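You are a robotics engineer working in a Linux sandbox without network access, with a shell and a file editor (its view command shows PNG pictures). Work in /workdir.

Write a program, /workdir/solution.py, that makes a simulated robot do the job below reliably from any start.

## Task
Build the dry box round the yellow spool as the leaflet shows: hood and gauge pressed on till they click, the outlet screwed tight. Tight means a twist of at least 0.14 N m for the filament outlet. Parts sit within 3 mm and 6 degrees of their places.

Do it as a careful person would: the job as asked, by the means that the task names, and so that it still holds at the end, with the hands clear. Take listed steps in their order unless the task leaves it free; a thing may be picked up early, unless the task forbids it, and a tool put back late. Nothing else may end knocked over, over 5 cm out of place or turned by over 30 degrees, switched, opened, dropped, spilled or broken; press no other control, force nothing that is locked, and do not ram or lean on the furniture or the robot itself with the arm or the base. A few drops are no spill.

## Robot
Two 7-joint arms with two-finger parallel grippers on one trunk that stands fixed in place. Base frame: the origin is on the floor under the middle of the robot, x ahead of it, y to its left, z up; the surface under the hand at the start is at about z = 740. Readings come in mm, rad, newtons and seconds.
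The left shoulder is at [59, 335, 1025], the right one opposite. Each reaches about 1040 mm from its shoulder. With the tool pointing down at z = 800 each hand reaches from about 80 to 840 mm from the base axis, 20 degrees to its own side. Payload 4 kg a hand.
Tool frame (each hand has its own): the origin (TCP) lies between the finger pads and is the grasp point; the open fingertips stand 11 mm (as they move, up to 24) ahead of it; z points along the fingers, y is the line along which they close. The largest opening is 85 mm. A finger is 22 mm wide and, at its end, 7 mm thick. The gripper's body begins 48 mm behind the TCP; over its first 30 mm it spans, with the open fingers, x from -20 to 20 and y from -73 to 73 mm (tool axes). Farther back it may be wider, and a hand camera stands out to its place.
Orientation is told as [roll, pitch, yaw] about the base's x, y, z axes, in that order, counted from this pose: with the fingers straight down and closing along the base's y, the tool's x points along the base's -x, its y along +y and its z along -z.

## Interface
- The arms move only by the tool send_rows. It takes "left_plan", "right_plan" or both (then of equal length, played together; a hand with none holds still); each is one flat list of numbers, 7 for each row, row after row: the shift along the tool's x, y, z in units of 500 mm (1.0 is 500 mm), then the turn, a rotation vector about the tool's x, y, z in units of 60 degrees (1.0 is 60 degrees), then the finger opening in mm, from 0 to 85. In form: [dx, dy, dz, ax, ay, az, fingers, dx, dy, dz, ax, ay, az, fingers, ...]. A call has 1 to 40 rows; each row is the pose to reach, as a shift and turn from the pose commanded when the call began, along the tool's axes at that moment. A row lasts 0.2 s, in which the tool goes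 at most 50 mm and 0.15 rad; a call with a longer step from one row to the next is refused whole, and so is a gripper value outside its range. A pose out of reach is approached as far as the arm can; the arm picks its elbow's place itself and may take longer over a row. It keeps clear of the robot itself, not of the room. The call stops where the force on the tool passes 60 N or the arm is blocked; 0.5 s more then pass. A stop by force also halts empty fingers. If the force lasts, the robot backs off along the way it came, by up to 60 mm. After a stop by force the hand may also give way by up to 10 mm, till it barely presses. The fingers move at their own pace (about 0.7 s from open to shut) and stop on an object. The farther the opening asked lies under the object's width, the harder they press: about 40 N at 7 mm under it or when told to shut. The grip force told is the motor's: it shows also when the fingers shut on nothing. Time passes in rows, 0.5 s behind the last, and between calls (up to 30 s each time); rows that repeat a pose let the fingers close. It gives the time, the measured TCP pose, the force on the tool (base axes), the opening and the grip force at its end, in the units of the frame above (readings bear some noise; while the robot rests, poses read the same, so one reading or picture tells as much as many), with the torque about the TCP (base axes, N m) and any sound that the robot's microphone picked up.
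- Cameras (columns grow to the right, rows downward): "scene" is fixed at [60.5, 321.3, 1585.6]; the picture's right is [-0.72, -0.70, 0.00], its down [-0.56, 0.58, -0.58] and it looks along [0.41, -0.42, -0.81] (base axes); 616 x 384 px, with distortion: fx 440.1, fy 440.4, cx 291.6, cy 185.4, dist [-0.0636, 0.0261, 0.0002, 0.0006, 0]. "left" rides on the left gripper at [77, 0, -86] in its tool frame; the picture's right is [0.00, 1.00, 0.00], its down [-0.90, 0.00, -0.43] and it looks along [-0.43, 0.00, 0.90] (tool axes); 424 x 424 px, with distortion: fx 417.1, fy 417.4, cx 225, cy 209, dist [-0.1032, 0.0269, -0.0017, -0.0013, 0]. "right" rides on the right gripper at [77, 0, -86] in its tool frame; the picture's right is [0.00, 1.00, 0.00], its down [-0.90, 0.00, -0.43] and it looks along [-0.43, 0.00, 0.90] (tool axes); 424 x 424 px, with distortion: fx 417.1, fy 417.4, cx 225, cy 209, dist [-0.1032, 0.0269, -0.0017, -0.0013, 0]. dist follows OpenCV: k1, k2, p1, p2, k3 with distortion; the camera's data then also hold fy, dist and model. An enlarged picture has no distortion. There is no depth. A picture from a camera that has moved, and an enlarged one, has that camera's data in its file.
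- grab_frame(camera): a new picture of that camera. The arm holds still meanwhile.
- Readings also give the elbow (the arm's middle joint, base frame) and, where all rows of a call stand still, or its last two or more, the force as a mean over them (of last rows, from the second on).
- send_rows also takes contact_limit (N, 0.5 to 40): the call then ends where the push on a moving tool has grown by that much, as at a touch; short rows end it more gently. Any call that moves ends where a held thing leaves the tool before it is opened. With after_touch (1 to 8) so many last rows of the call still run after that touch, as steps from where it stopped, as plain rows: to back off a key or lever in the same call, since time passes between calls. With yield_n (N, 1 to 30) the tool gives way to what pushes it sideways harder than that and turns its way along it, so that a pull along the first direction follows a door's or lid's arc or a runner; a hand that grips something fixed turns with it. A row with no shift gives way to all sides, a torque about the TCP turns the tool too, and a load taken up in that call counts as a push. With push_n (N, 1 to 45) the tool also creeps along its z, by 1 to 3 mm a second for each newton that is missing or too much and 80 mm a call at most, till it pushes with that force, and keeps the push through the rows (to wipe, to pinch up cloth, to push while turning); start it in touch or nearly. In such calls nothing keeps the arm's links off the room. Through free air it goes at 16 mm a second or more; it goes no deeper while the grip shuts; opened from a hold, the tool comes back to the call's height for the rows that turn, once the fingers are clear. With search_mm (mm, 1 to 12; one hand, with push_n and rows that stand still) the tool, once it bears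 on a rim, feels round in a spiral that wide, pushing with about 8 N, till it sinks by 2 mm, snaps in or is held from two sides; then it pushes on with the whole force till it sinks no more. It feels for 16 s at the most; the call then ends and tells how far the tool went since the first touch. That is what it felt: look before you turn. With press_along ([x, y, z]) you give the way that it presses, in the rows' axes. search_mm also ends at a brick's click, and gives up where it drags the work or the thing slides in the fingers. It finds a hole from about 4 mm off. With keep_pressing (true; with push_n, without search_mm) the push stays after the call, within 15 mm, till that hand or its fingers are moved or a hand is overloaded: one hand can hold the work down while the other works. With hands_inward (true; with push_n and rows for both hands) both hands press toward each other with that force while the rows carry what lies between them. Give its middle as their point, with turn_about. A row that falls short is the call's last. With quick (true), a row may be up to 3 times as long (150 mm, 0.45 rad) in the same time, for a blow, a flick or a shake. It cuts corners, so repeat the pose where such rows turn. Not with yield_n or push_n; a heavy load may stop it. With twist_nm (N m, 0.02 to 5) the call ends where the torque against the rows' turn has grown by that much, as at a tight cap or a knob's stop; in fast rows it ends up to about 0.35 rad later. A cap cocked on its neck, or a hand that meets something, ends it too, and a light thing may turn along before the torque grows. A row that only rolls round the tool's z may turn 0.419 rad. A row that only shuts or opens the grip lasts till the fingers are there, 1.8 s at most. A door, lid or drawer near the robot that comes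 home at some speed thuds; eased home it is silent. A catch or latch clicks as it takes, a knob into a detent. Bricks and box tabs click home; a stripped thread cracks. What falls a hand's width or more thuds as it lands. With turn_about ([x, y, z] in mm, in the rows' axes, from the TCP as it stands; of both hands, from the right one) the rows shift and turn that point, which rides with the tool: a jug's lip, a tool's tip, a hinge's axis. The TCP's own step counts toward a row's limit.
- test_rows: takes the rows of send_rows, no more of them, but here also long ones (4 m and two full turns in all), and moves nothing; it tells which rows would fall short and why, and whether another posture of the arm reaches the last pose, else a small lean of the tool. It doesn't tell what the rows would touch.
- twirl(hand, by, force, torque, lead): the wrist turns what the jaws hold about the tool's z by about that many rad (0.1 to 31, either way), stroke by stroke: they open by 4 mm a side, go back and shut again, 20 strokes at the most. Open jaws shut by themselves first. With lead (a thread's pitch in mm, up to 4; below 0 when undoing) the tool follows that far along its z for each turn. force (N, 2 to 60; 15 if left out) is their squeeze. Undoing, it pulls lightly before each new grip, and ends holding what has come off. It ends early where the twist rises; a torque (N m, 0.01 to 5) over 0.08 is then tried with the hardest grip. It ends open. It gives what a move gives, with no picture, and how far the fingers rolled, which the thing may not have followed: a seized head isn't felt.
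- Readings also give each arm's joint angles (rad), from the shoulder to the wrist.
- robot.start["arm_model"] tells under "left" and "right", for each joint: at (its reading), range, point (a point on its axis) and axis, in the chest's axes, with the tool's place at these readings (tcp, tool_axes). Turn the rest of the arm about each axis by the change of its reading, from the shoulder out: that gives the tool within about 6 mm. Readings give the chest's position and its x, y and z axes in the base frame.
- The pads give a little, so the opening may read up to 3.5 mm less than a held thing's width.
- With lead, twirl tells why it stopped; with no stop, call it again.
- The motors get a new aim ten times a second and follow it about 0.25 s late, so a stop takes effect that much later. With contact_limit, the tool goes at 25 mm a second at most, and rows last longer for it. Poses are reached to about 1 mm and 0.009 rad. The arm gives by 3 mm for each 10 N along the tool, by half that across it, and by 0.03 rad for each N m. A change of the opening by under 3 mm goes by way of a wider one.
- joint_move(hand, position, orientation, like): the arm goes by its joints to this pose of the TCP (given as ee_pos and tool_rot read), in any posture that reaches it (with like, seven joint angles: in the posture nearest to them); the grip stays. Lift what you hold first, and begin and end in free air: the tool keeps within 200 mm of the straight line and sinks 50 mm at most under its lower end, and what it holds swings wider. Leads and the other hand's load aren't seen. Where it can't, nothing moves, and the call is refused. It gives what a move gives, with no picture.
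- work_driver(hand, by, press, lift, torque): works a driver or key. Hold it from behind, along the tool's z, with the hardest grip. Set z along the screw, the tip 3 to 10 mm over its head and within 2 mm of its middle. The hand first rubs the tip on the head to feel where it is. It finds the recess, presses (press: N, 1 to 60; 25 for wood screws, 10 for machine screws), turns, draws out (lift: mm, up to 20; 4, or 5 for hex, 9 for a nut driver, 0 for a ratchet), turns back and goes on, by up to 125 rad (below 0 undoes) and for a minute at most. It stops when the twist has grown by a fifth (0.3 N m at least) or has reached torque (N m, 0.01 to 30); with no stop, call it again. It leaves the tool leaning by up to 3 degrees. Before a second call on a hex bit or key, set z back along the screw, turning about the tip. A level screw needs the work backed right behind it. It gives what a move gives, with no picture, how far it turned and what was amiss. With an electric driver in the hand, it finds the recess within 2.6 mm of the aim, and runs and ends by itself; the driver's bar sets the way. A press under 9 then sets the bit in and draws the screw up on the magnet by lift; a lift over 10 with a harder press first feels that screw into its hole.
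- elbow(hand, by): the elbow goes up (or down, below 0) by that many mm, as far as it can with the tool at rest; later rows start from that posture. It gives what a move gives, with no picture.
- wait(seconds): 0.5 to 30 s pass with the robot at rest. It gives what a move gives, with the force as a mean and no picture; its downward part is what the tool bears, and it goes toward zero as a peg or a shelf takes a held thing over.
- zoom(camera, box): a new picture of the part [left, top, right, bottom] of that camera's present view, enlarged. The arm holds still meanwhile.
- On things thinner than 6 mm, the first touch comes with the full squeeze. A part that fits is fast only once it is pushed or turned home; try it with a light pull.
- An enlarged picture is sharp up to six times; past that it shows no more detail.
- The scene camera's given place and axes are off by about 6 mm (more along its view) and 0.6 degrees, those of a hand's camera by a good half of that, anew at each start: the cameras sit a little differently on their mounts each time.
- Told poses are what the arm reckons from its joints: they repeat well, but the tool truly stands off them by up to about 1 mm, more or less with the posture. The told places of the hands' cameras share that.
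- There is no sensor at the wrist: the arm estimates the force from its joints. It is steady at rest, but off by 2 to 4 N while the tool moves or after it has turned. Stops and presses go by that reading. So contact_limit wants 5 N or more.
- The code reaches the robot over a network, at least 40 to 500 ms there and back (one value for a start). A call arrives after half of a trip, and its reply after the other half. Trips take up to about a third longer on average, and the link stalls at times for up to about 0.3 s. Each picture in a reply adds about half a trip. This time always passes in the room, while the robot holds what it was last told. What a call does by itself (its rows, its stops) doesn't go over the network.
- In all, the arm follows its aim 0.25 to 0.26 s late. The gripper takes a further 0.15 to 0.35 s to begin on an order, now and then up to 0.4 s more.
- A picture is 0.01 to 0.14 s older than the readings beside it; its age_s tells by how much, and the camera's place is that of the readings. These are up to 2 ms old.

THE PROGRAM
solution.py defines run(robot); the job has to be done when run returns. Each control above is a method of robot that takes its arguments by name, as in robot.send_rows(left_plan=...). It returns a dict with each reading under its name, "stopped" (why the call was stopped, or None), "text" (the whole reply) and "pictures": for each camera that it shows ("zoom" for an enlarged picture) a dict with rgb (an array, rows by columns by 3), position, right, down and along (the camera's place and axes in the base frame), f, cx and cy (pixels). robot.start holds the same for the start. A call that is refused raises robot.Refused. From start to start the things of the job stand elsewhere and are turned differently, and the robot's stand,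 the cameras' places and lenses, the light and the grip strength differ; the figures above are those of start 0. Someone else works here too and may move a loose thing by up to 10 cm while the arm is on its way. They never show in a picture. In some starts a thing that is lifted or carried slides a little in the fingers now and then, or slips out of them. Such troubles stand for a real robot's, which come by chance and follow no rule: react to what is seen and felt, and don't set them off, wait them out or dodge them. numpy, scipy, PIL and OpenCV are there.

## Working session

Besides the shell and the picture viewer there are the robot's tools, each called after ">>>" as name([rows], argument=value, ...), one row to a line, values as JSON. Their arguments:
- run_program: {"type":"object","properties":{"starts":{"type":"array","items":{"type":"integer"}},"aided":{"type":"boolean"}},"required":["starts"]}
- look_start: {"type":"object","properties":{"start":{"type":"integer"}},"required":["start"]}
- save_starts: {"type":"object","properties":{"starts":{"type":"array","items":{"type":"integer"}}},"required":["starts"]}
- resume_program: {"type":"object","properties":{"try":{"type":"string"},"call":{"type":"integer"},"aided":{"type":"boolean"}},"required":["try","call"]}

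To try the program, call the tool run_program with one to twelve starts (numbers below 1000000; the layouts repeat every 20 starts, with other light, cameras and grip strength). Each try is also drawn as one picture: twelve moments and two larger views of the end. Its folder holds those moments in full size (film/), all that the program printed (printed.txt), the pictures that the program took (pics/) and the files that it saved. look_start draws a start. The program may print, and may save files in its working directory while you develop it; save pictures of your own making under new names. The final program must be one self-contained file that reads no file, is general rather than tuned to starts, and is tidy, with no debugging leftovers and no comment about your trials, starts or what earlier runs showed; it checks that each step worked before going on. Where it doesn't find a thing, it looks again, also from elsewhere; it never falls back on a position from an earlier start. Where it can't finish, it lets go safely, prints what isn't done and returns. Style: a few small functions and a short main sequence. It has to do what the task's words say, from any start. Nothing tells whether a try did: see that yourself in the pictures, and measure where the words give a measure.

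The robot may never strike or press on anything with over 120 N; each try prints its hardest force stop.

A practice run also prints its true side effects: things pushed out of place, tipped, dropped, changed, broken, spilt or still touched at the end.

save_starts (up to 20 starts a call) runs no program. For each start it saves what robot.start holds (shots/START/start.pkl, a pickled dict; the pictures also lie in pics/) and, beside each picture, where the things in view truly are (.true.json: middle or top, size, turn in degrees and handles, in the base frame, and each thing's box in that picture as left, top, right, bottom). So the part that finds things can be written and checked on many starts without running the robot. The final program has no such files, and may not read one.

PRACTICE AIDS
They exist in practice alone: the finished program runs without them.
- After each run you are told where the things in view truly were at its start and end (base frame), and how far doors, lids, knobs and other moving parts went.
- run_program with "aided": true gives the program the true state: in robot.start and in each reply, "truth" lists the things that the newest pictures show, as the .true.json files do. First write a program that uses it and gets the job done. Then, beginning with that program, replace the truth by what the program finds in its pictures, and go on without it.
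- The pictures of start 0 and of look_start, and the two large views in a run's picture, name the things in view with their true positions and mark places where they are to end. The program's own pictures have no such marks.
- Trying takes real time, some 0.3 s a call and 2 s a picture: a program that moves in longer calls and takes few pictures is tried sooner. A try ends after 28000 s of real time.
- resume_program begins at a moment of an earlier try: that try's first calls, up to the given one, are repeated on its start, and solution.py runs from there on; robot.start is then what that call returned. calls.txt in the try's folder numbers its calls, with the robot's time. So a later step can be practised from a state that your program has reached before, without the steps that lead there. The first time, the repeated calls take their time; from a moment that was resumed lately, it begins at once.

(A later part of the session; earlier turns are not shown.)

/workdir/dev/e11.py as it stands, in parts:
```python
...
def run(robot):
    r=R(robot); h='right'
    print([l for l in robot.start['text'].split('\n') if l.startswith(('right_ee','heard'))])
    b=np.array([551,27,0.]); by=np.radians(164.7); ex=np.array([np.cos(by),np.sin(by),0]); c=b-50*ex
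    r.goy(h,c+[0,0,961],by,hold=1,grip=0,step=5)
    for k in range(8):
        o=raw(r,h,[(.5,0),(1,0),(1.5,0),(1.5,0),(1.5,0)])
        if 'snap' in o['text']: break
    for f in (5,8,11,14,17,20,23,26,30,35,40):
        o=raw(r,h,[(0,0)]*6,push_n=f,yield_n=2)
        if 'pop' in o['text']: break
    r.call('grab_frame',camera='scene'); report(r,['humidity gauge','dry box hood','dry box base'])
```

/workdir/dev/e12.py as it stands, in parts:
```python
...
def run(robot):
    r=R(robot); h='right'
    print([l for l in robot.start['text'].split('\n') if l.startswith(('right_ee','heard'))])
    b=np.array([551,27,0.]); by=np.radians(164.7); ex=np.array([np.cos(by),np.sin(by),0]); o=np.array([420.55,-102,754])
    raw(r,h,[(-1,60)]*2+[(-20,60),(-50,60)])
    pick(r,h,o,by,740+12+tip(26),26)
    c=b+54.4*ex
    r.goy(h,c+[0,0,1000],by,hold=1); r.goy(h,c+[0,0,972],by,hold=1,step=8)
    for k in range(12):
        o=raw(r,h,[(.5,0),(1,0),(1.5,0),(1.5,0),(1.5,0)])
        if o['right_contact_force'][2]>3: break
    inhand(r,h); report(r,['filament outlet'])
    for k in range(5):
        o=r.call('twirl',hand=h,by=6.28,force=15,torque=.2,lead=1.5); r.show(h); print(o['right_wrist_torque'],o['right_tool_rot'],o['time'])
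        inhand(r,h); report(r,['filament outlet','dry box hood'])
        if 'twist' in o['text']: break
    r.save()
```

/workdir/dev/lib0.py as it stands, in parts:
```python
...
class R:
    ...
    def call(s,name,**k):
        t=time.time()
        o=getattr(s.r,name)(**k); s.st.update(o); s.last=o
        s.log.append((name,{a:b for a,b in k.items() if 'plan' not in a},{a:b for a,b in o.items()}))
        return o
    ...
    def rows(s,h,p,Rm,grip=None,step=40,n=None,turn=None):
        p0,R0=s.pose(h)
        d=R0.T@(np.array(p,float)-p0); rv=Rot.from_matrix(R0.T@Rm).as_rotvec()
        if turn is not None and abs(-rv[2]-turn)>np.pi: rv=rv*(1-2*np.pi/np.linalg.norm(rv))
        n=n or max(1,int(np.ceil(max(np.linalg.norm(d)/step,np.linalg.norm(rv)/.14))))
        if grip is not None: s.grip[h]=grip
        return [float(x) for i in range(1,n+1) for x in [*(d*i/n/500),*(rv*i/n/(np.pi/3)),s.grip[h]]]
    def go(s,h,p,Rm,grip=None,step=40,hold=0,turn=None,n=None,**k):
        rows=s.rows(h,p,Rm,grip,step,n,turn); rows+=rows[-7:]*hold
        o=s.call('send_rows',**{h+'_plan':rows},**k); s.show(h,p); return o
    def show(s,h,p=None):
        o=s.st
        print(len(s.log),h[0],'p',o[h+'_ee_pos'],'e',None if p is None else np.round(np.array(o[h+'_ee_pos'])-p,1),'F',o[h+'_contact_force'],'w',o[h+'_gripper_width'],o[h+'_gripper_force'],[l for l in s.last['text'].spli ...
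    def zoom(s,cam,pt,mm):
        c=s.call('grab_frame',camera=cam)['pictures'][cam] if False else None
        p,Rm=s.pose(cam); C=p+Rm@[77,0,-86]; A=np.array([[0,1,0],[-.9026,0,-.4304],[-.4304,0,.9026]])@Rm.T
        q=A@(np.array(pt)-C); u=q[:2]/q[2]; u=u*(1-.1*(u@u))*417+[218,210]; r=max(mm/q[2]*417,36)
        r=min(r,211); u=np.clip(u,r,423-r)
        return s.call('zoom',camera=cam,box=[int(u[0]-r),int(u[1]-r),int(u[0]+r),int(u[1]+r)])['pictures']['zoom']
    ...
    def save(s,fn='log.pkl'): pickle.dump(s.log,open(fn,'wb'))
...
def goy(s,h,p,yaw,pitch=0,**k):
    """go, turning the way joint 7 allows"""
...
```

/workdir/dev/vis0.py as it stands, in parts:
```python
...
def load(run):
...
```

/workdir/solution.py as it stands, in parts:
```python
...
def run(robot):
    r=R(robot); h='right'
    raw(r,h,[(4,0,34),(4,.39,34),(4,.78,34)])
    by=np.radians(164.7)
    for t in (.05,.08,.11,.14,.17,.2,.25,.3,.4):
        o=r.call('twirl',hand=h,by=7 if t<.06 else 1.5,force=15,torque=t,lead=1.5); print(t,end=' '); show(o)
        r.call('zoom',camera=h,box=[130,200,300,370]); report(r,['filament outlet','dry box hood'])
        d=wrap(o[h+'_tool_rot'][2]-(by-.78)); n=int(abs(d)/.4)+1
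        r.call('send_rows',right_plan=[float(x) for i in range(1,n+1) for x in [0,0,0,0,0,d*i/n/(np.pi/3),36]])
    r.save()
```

```bash
cd /workdir; cat > dev/lay.py <<'EOF'
import json,numpy as np
def layout(s):
    t={}
    for c in ['scene','left','right']:
        for th in json.load(open(f'/workdir/shots/{s}/pics/000_{c}.true.json'))['things']: t[(th['name'],tuple(th['centre']))]=th
    return list(t.values())
if __name__=='__main__':
  for s in range(20):
    T=layout(s); o=[]
    for n,a in [('dry box base','B'),('desiccant pod','P'),('spool roller','R'),('small filament spool','S'),('dry box hood','H'),('humidity gauge','G'),('filament outlet','O')]:
        for t in T:
            if t['name']==n:
                c=np.array(t['centre'][:2]); o.append(f"{a}{np.linalg.norm(c-[60,330]):.0f}/{np.linalg.norm(c-[60,-330]):.0f}"+(f"({c[0]:.0f},{c[1]:.0f},{t['yaw']:.0f})" if a=='B' else ''))
    print(s,' '.join(o),[ (t['centre'][:2],t['yaw']) for t in T if 'leaflet' in t['name']])
EOF
python dev/lay.py
cat > dev/e15.py <<'EOF'
def report(r,names):
    print('     ',[(t['name'][-5:],t['centre'],t['yaw'],t['tilt']) for t in r.st['truth'] if t['name'] in names])
def raw(r,h,rows,**k):
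    o=r.call('send_rows',**{h+'_plan':[float(x) for q in rows for x in [0,0,q[0]/500,0,0,0,q[1]]]},**k); r.show(h); r.grip[h]=rows[-1][1]
    return o
def run(robot):
    r=R(robot); h='right'
    b=np.array([551,27,0.]); by=np.radians(164.7-180); ex=np.array([np.cos(by),np.sin(by),0]); c=b+ex*4
    r.goy(h,[480,-30,1140],by+np.pi,grip=0); r.goy(h,[480,-30,1140],by,grip=0); r.goy(h,c+[0,0,1125],by)
    r.goy(h,c+[0,0,1060],by,step=15,grip=0); r.goy(h,c+[0,0,975],by,step=15,hold=1)
    for k in range(25):
        o=raw(r,h,[(.5,0),(1,0),(1.5,0),(1.5,0),(1.5,0)])
        if 'snap' in o['text'] or o['right_contact_force'][2]>20: break
    raw(r,h,[(-2,0),(-4,0),(-6,0),(-8,0),(-8,0),(-8,0),(-8,0)]);raw(r,h,[(-2,0),(-4,0),(-6,0),(-8,0),(-8,0),(-8,0),(-8,0)])
    r.call('grab_frame',camera='scene'); report(r,['dry box hood','dry box base'])
EOF
cat dev/lib0.py dev/e15.py > solution.py
```

```text
0 B519/435(402,-61,29) P570/236 R357/460 R360/564 S468/622 H717/357 G683/243 O515/285 [([733.0, 0.0], -86.0)]
1 B500/496(433,-3,-98) P716/375 R338/562 R295/681 S548/744 H685/524 G655/293 O394/467 [([813.0, -94.0], -93.0)]
2 B582/549(519,-28,-93) P709/677 R409/493 R474/730 S568/711 H733/462 G689/356 O509/487 [([844.0, -42.0], -83.0)]
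3 B684/598(605,-83,-78) P492/624 R322/612 R416/657 S496/793 H641/460 G579/346 O379/749 [([828.0, -30.0], -101.0)]
4 B577/607(551,27,165) P661/327 R382/492 R308/559 S446/678 H786/480 G503/333 O563/427 [([808.0, -9.0], -94.0)]
5 B639/607(588,-30,81) P489/536 R391/499 R456/614 S525/775 H871/580 G672/308 O733/375 [([800.0, 41.0], -82.0)]
6 B546/561(504,13,-71) P399/527 R341/650 R255/686 S456/777 H558/362 G454/337 O651/418 [([748.0, 134.0], -96.0)]
7 B573/611(551,34,-83) P768/613 R418/568 R468/782 S586/823 H822/550 G477/525 O736/663 [([856.0, 10.0], -89.0)]
8 B623/623(588,0,-73) P620/449 R461/507 R444/740 S559/798 H849/578 G742/575 O684/808 [([887.0, -10.0], -91.0)]
9 B505/435(393,-50,-93) P593/548 R409/561 R259/579 S437/677 H783/445 G579/277 O627/476 [([762.0, 58.0], -88.0)]
10 B562/478(459,-66,2) P667/248 R315/546 R277/630 S442/686 H776/477 G419/470 O491/588 [([768.0, -27.0], -92.0)]
11 B538/639(542,90,140) P519/383 R348/490 R261/670 S424/759 H632/282 G687/531 O452/362 []
12 B610/607(571,-3,-6) P612/356 R459/452 R381/565 S551/754 H768/534 G697/303 O630/528 []
13 B709/532(566,-167,108) P579/419 R394/565 R304/537 S564/713 H801/381 G578/577 O391/483 [([805.0, 13.0], -97.0)]
14 B482/613(488,109,26) P596/330 R327/551 R271/691 S414/723 H668/465 G607/590 O726/380 []
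15 B559/603(537,39,112) P641/486 R375/522 R343/698 S465/737 H796/567 G608/321 O668/564 []
16 B480/495(419,11,94) P397/391 R336/500 R351/595 S524/666 H752/365 G576/352 O527/243 [([771.0, -2.0], -92.0)]
17 B772/633(666,-148,-92) P685/311 R403/537 R336/580 S482/692 H764/465 G646/537 O597/636 [([856.0, -50.0], -85.0)]
18 B509/543(469,27,112) P370/452 R351/530 S497/712 H725/322 G582/332 O633/601 [([750.0, -49.0], -92.0)]
19 B616/583(560,-30,-77) P598/229 R306/484 R251/597 S411/596 H489/457 G683/345 O668/437 [([741.0, 3.0], -88.0)]
```

>>> resume_program(try="008_start4", call=103, aided=true)

```text
start 4: the program ran to its end; ended at 180 s after 25 calls; force stops 0; side effects: db hood is still touched; picture: runs/023_start4/film.png
truly, at the start (base frame, mm): dry box base middle [551.0, 27.0, 760.0], turned 165.0 degrees; spool roller middle [342.0, 73.0, 753.0], turned -122.0 degrees; spool roller middle [320.0, 165.0, 753.0], turned -93.0 degrees; desiccant pod middle [377.0, -250.0, 749.0], turned 117.0 degrees; small filament spool middle [486.0, 197.0, 817.0], turned -11.0 degrees; dry box hood middle [539.0, -293.0, 840.0], turned -48.0 degrees; humidity gauge middle [308.0, -108.0, 749.0], turned 142.0 degrees; filament outlet middle [421.0, -102.0, 754.0], turned -47.0 degrees; spool chock middle [486.0, 197.0, 753.0], turned -11.0 degrees; outlet stand middle [325.0, -30.0, 747.0], turned -90.0 degrees; dry box leaflet middle [808.0, -9.0, 873.0], turned -94.0 degrees; red motor lead middle [449.0, -450.0, 743.0]
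truly, at the end (base frame, mm): dry box base middle [553.0, 26.0, 773.0], turned 165.0 degrees; spool roller middle [512.0, 37.0, 787.0], turned 165.0 degrees; spool roller middle [594.0, 16.0, 787.0], turned 165.0 degrees; desiccant pod middle [554.0, 26.0, 772.0], turned 98.0 degrees; small filament spool middle [553.0, 27.0, 855.0], turned -15.0 degrees; dry box hood middle [552.0, 27.0, 863.0], turned -16.0 degrees; humidity gauge middle [308.0, -108.0, 749.0], turned 142.0 degrees; filament outlet middle [421.0, -102.0, 754.0], turned -47.0 degrees; spool chock middle [486.0, 197.0, 753.0], turned -11.0 degrees; dry box leaflet middle [808.0, -9.0, 873.0], turned -94.0 degrees; outlet stand middle [325.0, -30.0, 747.0], turned -90.0 degrees
1 r p [478.7, -30.8, 1139.4] e [-1.3 -0.8 -0.6] F [1.5, 0.2, -1.7] w 16.1 37.3 []
2 r p [481.4, -29.8, 1139.6] e [ 1.4  0.2 -0.4] F [-3.3, 1.7, -2.3] w 16.1 37.9 []
3 r p [553.3, 25.8, 1123.9] e [-1.6 -0.1 -1.1] F [-4.4, 0.9, -2.3] w 16.1 37.6 []
4 r p [556.0, 26.3, 1061.1] e [1.1 0.4 1.1] F [-2.3, 2.6, -2.2] w 16.1 38.1 []
5 r p [554.8, 25.2, 975.6] e [-0.1 -0.7  0.6] F [-3.5, 1.4, -4.5] w 16.1 37.4 []
6 r p [554.9, 25.0, 973.3] e None F [-2.9, 1.7, -3.0] w 16.1 38.1 []
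7 r p [555.3, 25.4, 972.3] e None F [-3.5, 2.1, -3.3] w 16.1 37.6 []
8 r p [555.1, 25.2, 970.5] e None F [-3.2, -0.4, -3.4] w 16.1 37.6 []
9 r p [555.2, 25.0, 969.6] e None F [-3.9, 0.1, -3.5] w 16.1 38.0 []
10 r p [555.1, 25.1, 967.2] e None F [-1.3, 0.8, -3.2] w 16.1 37.7 []
11 r p [554.4, 25.7, 966.5] e None F [-1.6, 1.9, -2.7] w 16.1 38.1 []
12 r p [554.5, 25.8, 964.0] e None F [-1.3, 2.6, -3.1] w 16.1 37.8 []
13 r p [554.5, 25.5, 963.2] e None F [-2.8, 1.5, -3.2] w 16.1 37.9 []
14 r p [554.6, 25.8, 962.1] e None F [-1.3, 1.4, -4.2] w 16.1 37.6 []
15 r p [554.5, 26.0, 960.7] e None F [-1.9, 1.5, -4.1] w 16.1 37.9 []
16 r p [555.1, 25.8, 959.3] e None F [-2.7, 2.5, -1.9] w 16.1 37.5 []
17 r p [554.6, 25.7, 956.9] e None F [-2.5, 2.3, -3.2] w 16.1 37.9 []
18 r p [554.6, 25.8, 955.6] e None F [-2.5, 1.9, -4.0] w 16.1 38.0 []
19 r p [554.3, 26.1, 954.6] e None F [-3.3, 1.6, -3.9] w 16.1 37.8 []
20 r p [554.6, 25.6, 953.7] e None F [-3.7, 2.3, -2.2] w 16.1 37.8 []
21 r p [554.7, 25.6, 953.6] e None F [-4.1, 1.7, 1.7] w 16.1 37.8 []
22 r p [554.5, 26.0, 952.5] e None F [-3.4, 1.9, 2.5] w 16.1 37.7 ['heard: snap']
23 r p [554.5, 25.6, 955.8] e None F [-2.4, 1.1, -9.9] w 16.1 38.0 []
24 r p [555.3, 25.8, 965.7] e None F [-3.2, 0.8, -9.8] w 16.1 37.6 []
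      [(' base', [553.0, 26.0, 773.0], 165.0, 0), (' hood', [552.0, 27.0, 863.0], -16.0, 0)]
```

```bash
cd /workdir; python - <<'EOF'
import pickle,sys,numpy as np
sys.path.insert(0,'dev'); from lay import layout
d=pickle.load(open('shots/0/start.pkl','rb')); print(list(d))
for h in('left','right'):
    m=d['arm_model'][h]; print(h,[j['range'] for j in (m['joints'] if 'joints' in m else m)])
for s in range(20):
    T=layout(s); o=[]
    for a in T:
        if a['name'] in('desiccant pod','spool roller','humidity gauge','filament outlet'):
            dd=sorted((np.linalg.norm(np.subtract(a['centre'],b['centre'])[:2]),b['name']) for b in T if b is not a)
            if dd[0][0]<80: o.append(f"{a['name'][-6:]}-{dd[0][1][-6:]} {dd[0][0]:.0f}")
    print(s,[t['foot_top_z'][0] for t in T if 'base' in t['name']],o,end=' | ')
EOF
python - <<'EOF'
from PIL import Image
W=Image.new('RGB',(212*8,212*5))
for s in range(20):
    for k,c in enumerate(('left','right')):
        i=2*s+k; W.paste(Image.open(f'/workdir/shots/{s}/pics/000_{c}.png').convert('RGB').resize((212,212)),(212*(i%8),212*(i//8)))
W.save('/tmp/m.png')
EOF
```

```text
['stopped', 'text', 'time', 'left_ee_pos', 'left_tool_rot', 'left_contact_force', 'left_wrist_torque', 'left_gripper_width', 'left_gripper_force', 'left_joint angles', 'left_elbow', 'right_ee_pos', 'right_tool_rot', 'right_contact_force', 'right_wrist_torque', 'right_gripper_width', 'right_gripper_force', 'right_joint angles', 'right_elbow', 'chest position', 'chest axes', 'pictures', 'arm_model']Traceback (most recent call last):
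  File "<stdin>", line 5, in <module>
TypeError: string indices must be integers, not 'str'
```

View /tmp/m.png

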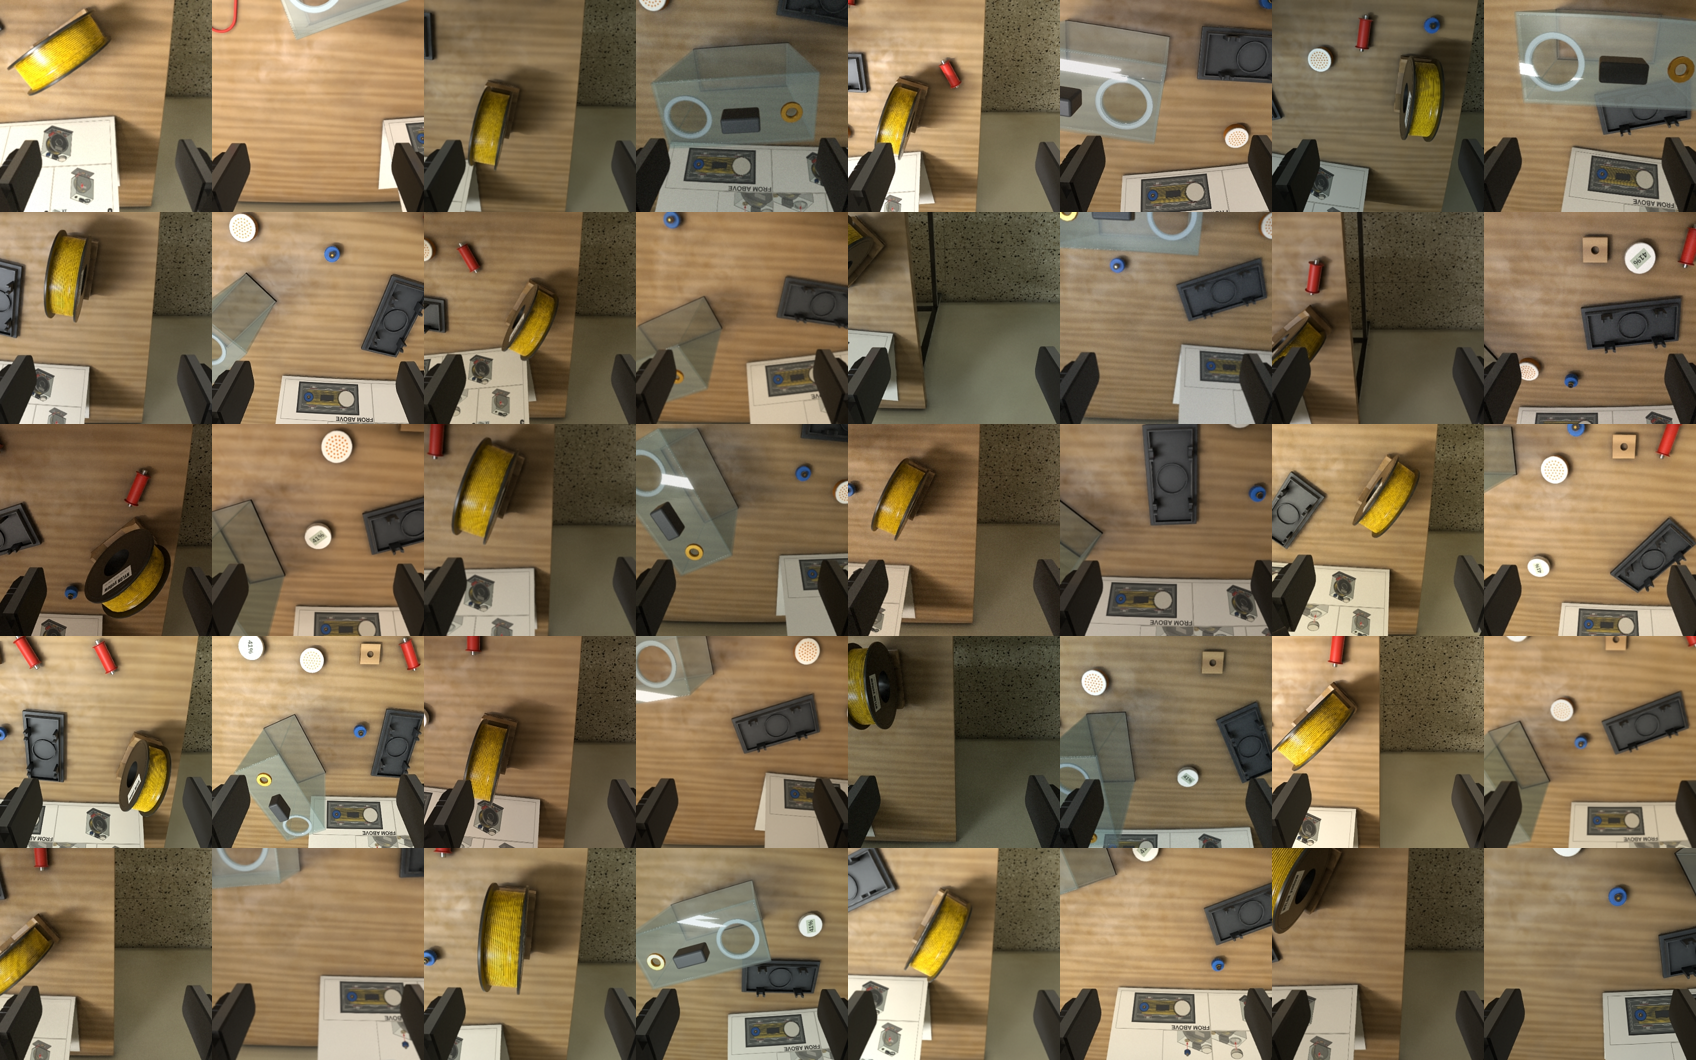

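```bash
cd /workdir; python - <<'EOF'
import pickle,sys,numpy as np
sys.path.insert(0,'dev'); from lay import layout
d=pickle.load(open('shots/0/start.pkl','rb'))
m=d['arm_model']['right']; print({k:(v if k in('range',) else type(v)) for k,v in m.items()})
for s in range(20):
    T=layout(s); o=[]
    for a in T:
        if a['name'] in('desiccant pod','spool roller','humidity gauge','filament outlet'):
            dd=sorted((np.linalg.norm(np.subtract(a['centre'],b['centre'])[:2]),b['name']) for b in T if b is not a)
            if dd[0][0]<80: o.append(f"{a['name'][-6:]}-{dd[0][1][-6:]} {dd[0][0]:.0f}")
    print(s,[t['foot_top_z'][0] for t in T if 'base' in t['name']],o,end=' | ')
print(d['pictures']['left'].keys())
EOF
```

```text
{'at': <class 'list'>, 'range': [[-3.05433, 3.05433], [-2.19911, 2.19911], [-3.05433, 3.05433], [0.03491, 2.53073], [-3.05433, 3.05433], [-2.04204, 2.04204], [-3.05433, 3.05433]], 'point': <class 'list'>, 'axis': <class 'list'>, 'slides': <class 'list'>, 'tcp': <class 'list'>, 'tool_axes': <class 'list'>}
0 [740.0] ['nt pod-outlet 66', 'outlet- stand 59'] | 1 [740.0] ['outlet- stand 79'] | 2 [740.0] [] | 3 [740.0] [] | 4 [740.0] [' gauge- stand 80'] | 5 [740.0] [' gauge-outlet 78', 'outlet- gauge 78'] | 6 [740.0] [] | 7 [740.0] ['roller- gauge 78', ' gauge- stand 67'] | 8 [740.0] ['roller- stand 65'] | 9 [740.0] [] | 10 [740.0] [] | 11 [740.0] ['roller- stand 71', 'nt pod-outlet 75', 'outlet-nt pod 75'] | 12 [740.0] ['roller- stand 75'] | 13 [740.0] [] | 14 [740.0] [] | 15 [740.0] ['nt pod-outlet 78', 'outlet-nt pod 78'] | 16 [740.0] ['nt pod- stand 76'] | 17 [740.0] [] | 18 [740.0] ['roller-nt pod 78', 'nt pod-roller 78'] | 19 [740.0] [] | dict_keys(['position', 'right', 'down', 'along', 'f', 'cx', 'cy', 'fy', 'dist', 'model', 'age_s', 'rgb'])
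```

```bash
mkdir -p /workdir/src; cd /workdir/src; cat > a_head.py <<'EOF'
"""Build the filament dry box: pod, rollers, spool, hood, gauge and outlet, in the leaflet's order.

Lengths are in mm, angles in rad. A pose is a 4 x 4 matrix. A thing's frame has its origin in the
middle of its underside and z up. A hand's frame has its origin at the TCP, z up along the wrist,
y along the closing line, and the camera on its -x side.
"""
from dataclasses import dataclass, field
from itertools import product

import cv2
import numpy as np
from numpy.linalg import inv, norm
from scipy.ndimage import map_coordinates
from scipy.optimize import least_squares
from scipy.spatial.transform import Rotation

PI = np.pi
TABLE = 740.0
TO_TOOL = np.array([-1.0, 1.0, -1.0])  # hand axes to the robot's tool axes


class Trouble(Exception):
    """A step did not go as it should."""


# ---------------------------------------------------------------- geometry

def pose(x=0.0, y=0.0, z=0.0, yaw=0.0, pitch=0.0, roll=0.0):
    T = np.eye(4)
    T[:3, :3] = Rotation.from_euler('xyz', [roll, pitch, yaw]).as_matrix()
    T[:3, 3] = x, y, z
    return T


def apply(T, points):
    return points @ T[:3, :3].T + T[:3, 3]


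def raised(T, dz):
    return pose(z=dz) @ T


def wrap(angle):
    return (angle + PI) % (2 * PI) - PI


def lean_of(T):
    """The rotation vector that tips the vertical onto the pose's z axis."""
    axis = np.cross([0, 0, 1], T[:3, 2])
    return axis * np.arctan2(norm(axis), T[2, 2]) / max(norm(axis), 1e-9)


def yaw_of(T):
    R = Rotation.from_rotvec(-lean_of(T)).as_matrix() @ T[:3, :3]
    return np.arctan2(R[1, 0], R[0, 0])


def turned(T, rotvec, pivot):
    M = np.eye(4)
    M[:3, :3] = Rotation.from_rotvec(rotvec).as_matrix()
    M[:3, 3] = pivot - M[:3, :3] @ pivot
    return M @ T


def block(length, width, z0, z1, x=0.0, y=0.0, n=2):
    """The corners of a box, or a lattice of n points a side through it."""
    sides = (np.linspace(x - length / 2, x + length / 2, n), np.linspace(y - width / 2, y + width / 2, n),
             np.linspace(z0, z1, n))
    return np.array(list(product(*sides)))


def disc(diameter, *heights, x=0.0):
    a = np.linspace(0, 2 * PI, 48, endpoint=False)
    return np.array([[x + diameter / 2 * np.cos(t), diameter / 2 * np.sin(t), z] for z in heights for t in a])


def wheel(diameter, axis_z, *xs):
    """Circles round a level axis that runs along x."""
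    return disc(diameter, *xs)[:, ::-1] + [0, 0, axis_z]


def tip_length(opening):
    """How far the fingertips stand below the TCP."""
    return 57.15 * np.sqrt(1 - (opening / 114.3 - 0.085) ** 2) - 31.9


def hand_blocks(opening, n=2):
    """Pads, fingers, knuckles, body, camera and wrist, in the hand's frame."""
    tip, half = -tip_length(opening), opening / 2
    fingers = [b for s in (-1, 1) for b in (block(22, 7, tip, tip + 38, 0, s * (half + 3.5), n),
                                            block(24, 8, tip + 12, tip + 45, 0, s * (half + 11), n),
                                            block(40, 30, tip + 42, 50, 0, s * (half + 14), n))]
    return fingers + [block(44, 146, 48, 80, n=n), block(42, 44, 62, 110, -80, n=n),
                      block(92, 92, 80, 320, n=n), block(50, 90, 150, 205, -66, n=n)]


EOF
cat > b_arm.py <<'EOF'
# ---------------------------------------------------------------- the arms

class Arm:
    """One arm: its readings, its reach and its basic moves."""
    UPPER, FORE, WRIST, REACH = 420.8, 314.3, 310.0, 718.0

    def __init__(self, robot, name):
        self.robot, self.name = robot, name
        self.side = 1 if name == 'left' else -1
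        self.shoulder = np.array([60.0, 330.0 * self.side, 1025.0])
        self.parking = pose(300, 480 * self.side, 1100, 1.6 * self.side)
        self.mount = np.zeros(6)  # how the camera sits off its nominal place
        self.load, self.grip = None, np.eye(4)  # what is held, and its pose in the hand
        self.heard = []
        self.read(robot.start)
        self.aim, self.opening = self.T, 85.0

    def read(self, reply):
        roll, pitch, yaw = reply[f'{self.name}_tool_rot']
        self.T = pose(*reply[f'{self.name}_ee_pos'], yaw, pitch, roll)
        self.lift_force = reply.get(f'{self.name}_mean force', reply[f'{self.name}_contact_force'])[2]
        self.width = reply[f'{self.name}_gripper_width']
        self.joints = reply[f'{self.name}_joint angles']
        self.heard += [s for line in reply['text'].splitlines() if line.startswith('heard:')
                       for s in line[6:].strip().split(', ')]
        return reply

    def azimuth(self, T):
        return np.arctan2(*(T[:3, 3] - self.shoulder)[1::-1])

    def twist(self, T):
        """The hand's yaw against the arm's plane; the last joint stops near 0 and 2 pi."""
        return (yaw_of(T) - self.azimuth(T)) % (2 * PI)

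    def stretch(self, T):
        return norm(T[:3, 3] + self.WRIST * T[:3, 2] - self.shoulder)

    def reaches(self, T):
        v, d = T[:3, 3] + self.WRIST * T[:3, 2] - self.shoulder, self.stretch(T)
        if d > self.REACH:
            return False
        rise = np.arcsin(v[2] / d) - np.arccos(np.clip((self.FORE ** 2 + d * d - self.UPPER ** 2) / (2 * self.FORE * d), -1, 1))
        forearm = np.r_[v[:2] / norm(v[:2]) * np.cos(rise), np.sin(rise)]
        return -forearm @ T[:3, 2] > np.cos(1.97)

    def leaned(self, T):
        """The pose, leaned about the foot of the load as far as it takes to be in reach."""
        a, pivot = self.azimuth(T), (T @ self.grip)[:3, 3]
        for angle in np.arange(0, 0.7, 0.005):
            L = turned(T, angle * np.array([np.sin(a), -np.cos(a), 0]), pivot)
            if self.reaches(L):
                break
        return L

    def line(self, start, goal, step):
        """Poses from start to goal, turning the way round that the wrist allows."""
        now = PI - self.side * self.joints[6]
        now += wrap(self.twist(start) - now)
        turn = self.twist(goal) - now + wrap(self.azimuth(goal) - self.azimuth(start))
        if abs(wrap(turn)) < 0.1:
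            turn = wrap(turn)
        a, b, yaw, leans = start[:3, 3], goal[:3, 3], yaw_of(start), (lean_of(start), lean_of(goal))
        n = int(max(norm(b - a) / step, (abs(turn) + norm(leans[1] - leans[0])) / 0.12)) + 1
        return [turned(pose(*(a + (b - a) * t), yaw + turn * t), leans[0] + (leans[1] - leans[0]) * t, a + (b - a) * t)
                for t in np.arange(1, n + 1) / n]

    def follow(self, poses, opening=None, pressing=False, **options):
        """Play the poses as rows. Tells why the robot stopped, if it did."""
        self.opening = self.opening if opening is None else opening
        for i in range(0, len(poses), 40):
            rows = []
            for T in poses[i:i + 40]:
                D = inv(self.aim) @ T
                turn = Rotation.from_matrix(D[:3, :3]).as_rotvec()
                rows += [*(D[:3, 3] * TO_TOOL / 500), *(turn * TO_TOOL / (PI / 3)), self.opening]
            reply = self.read(self.robot.send_rows(**{f'{self.name}_plan': [float(v) for v in rows]}, **options))
            if reply['stopped']:
                self.aim = self.T
                return reply['stopped']
            self.aim = T
        if not pressing:  # in free air the measured pose keeps the reckoned aim from drifting
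            self.aim = self.line(self.aim, self.T, 1e9)[0] if False else halfway(self.aim, self.T)
        return None

    def go(self, *goals, step=None, **options):
        """Straight through the goals, leaning where the arm is too short, and come to rest."""
        step = step or (30 if self.load else 42)
        poses, start = [], self.aim
        for goal in goals:
            poses += [self.leaned(T) for T in self.line(start, goal, step)]
            start = poses[-1]
        return self.follow(in_short_steps(self.aim, poses + poses[-1:]), **options)

    def fingers(self, opening, **options):
        self.follow([self.aim] * 3, opening, **options)

    def swing_to(self, T):
        """Go by the joints into the plain elbow-up posture."""
        like = [-self.side * self.azimuth(T), 0.3, 0, 1.4, 0, 1.4, self.side * (PI - self.twist(T))]
        self.read(self.robot.joint_move(hand=self.name, position=T[:3, 3].tolist(),
                                        orientation=[0.0, 0.0, float(yaw_of(T))], like=[float(q) for q in like]))
        self.aim = self.T


def halfway(A, B):
    M = turned(A, Rotation.from_matrix(B[:3, :3] @ A[:3, :3].T).as_rotvec() / 2, A[:3, 3])
    M[:3, 3] = (A[:3, 3] + B[:3, 3]) / 2
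    return M


def in_short_steps(start, poses):
    """The poses, with more put in wherever a step is too long for one row."""
    out = []
    for T in poses:
        D = inv(start) @ T
        if norm(D[:3, 3]) > 48 or Rotation.from_matrix(D[:3, :3]).magnitude() > 0.145:
            out += in_short_steps(start, [halfway(start, T), T])
        else:
            out.append(T)
        start = T
    return out


EOF
sed -i 's/self.aim = self.line(self.aim, self.T, 1e9)\[0\] if False else halfway(self.aim, self.T)/self.aim = halfway(self.aim, self.T)/' b_arm.py
python - <<'EOF'
import pickle
L=pickle.load(open('/workdir/runs/009_start4/log.pkl','rb'))
for n,k,o in L[:8]: print(n,repr(o['stopped'])[:100])
EOF
```

```text
send_rows None
send_rows None
zoom None
grab_frame None
zoom None
send_rows "stopped in row 13 (right hand): the force on the tool changed by as much as was asked; the commande
zoom None
send_rows None
```

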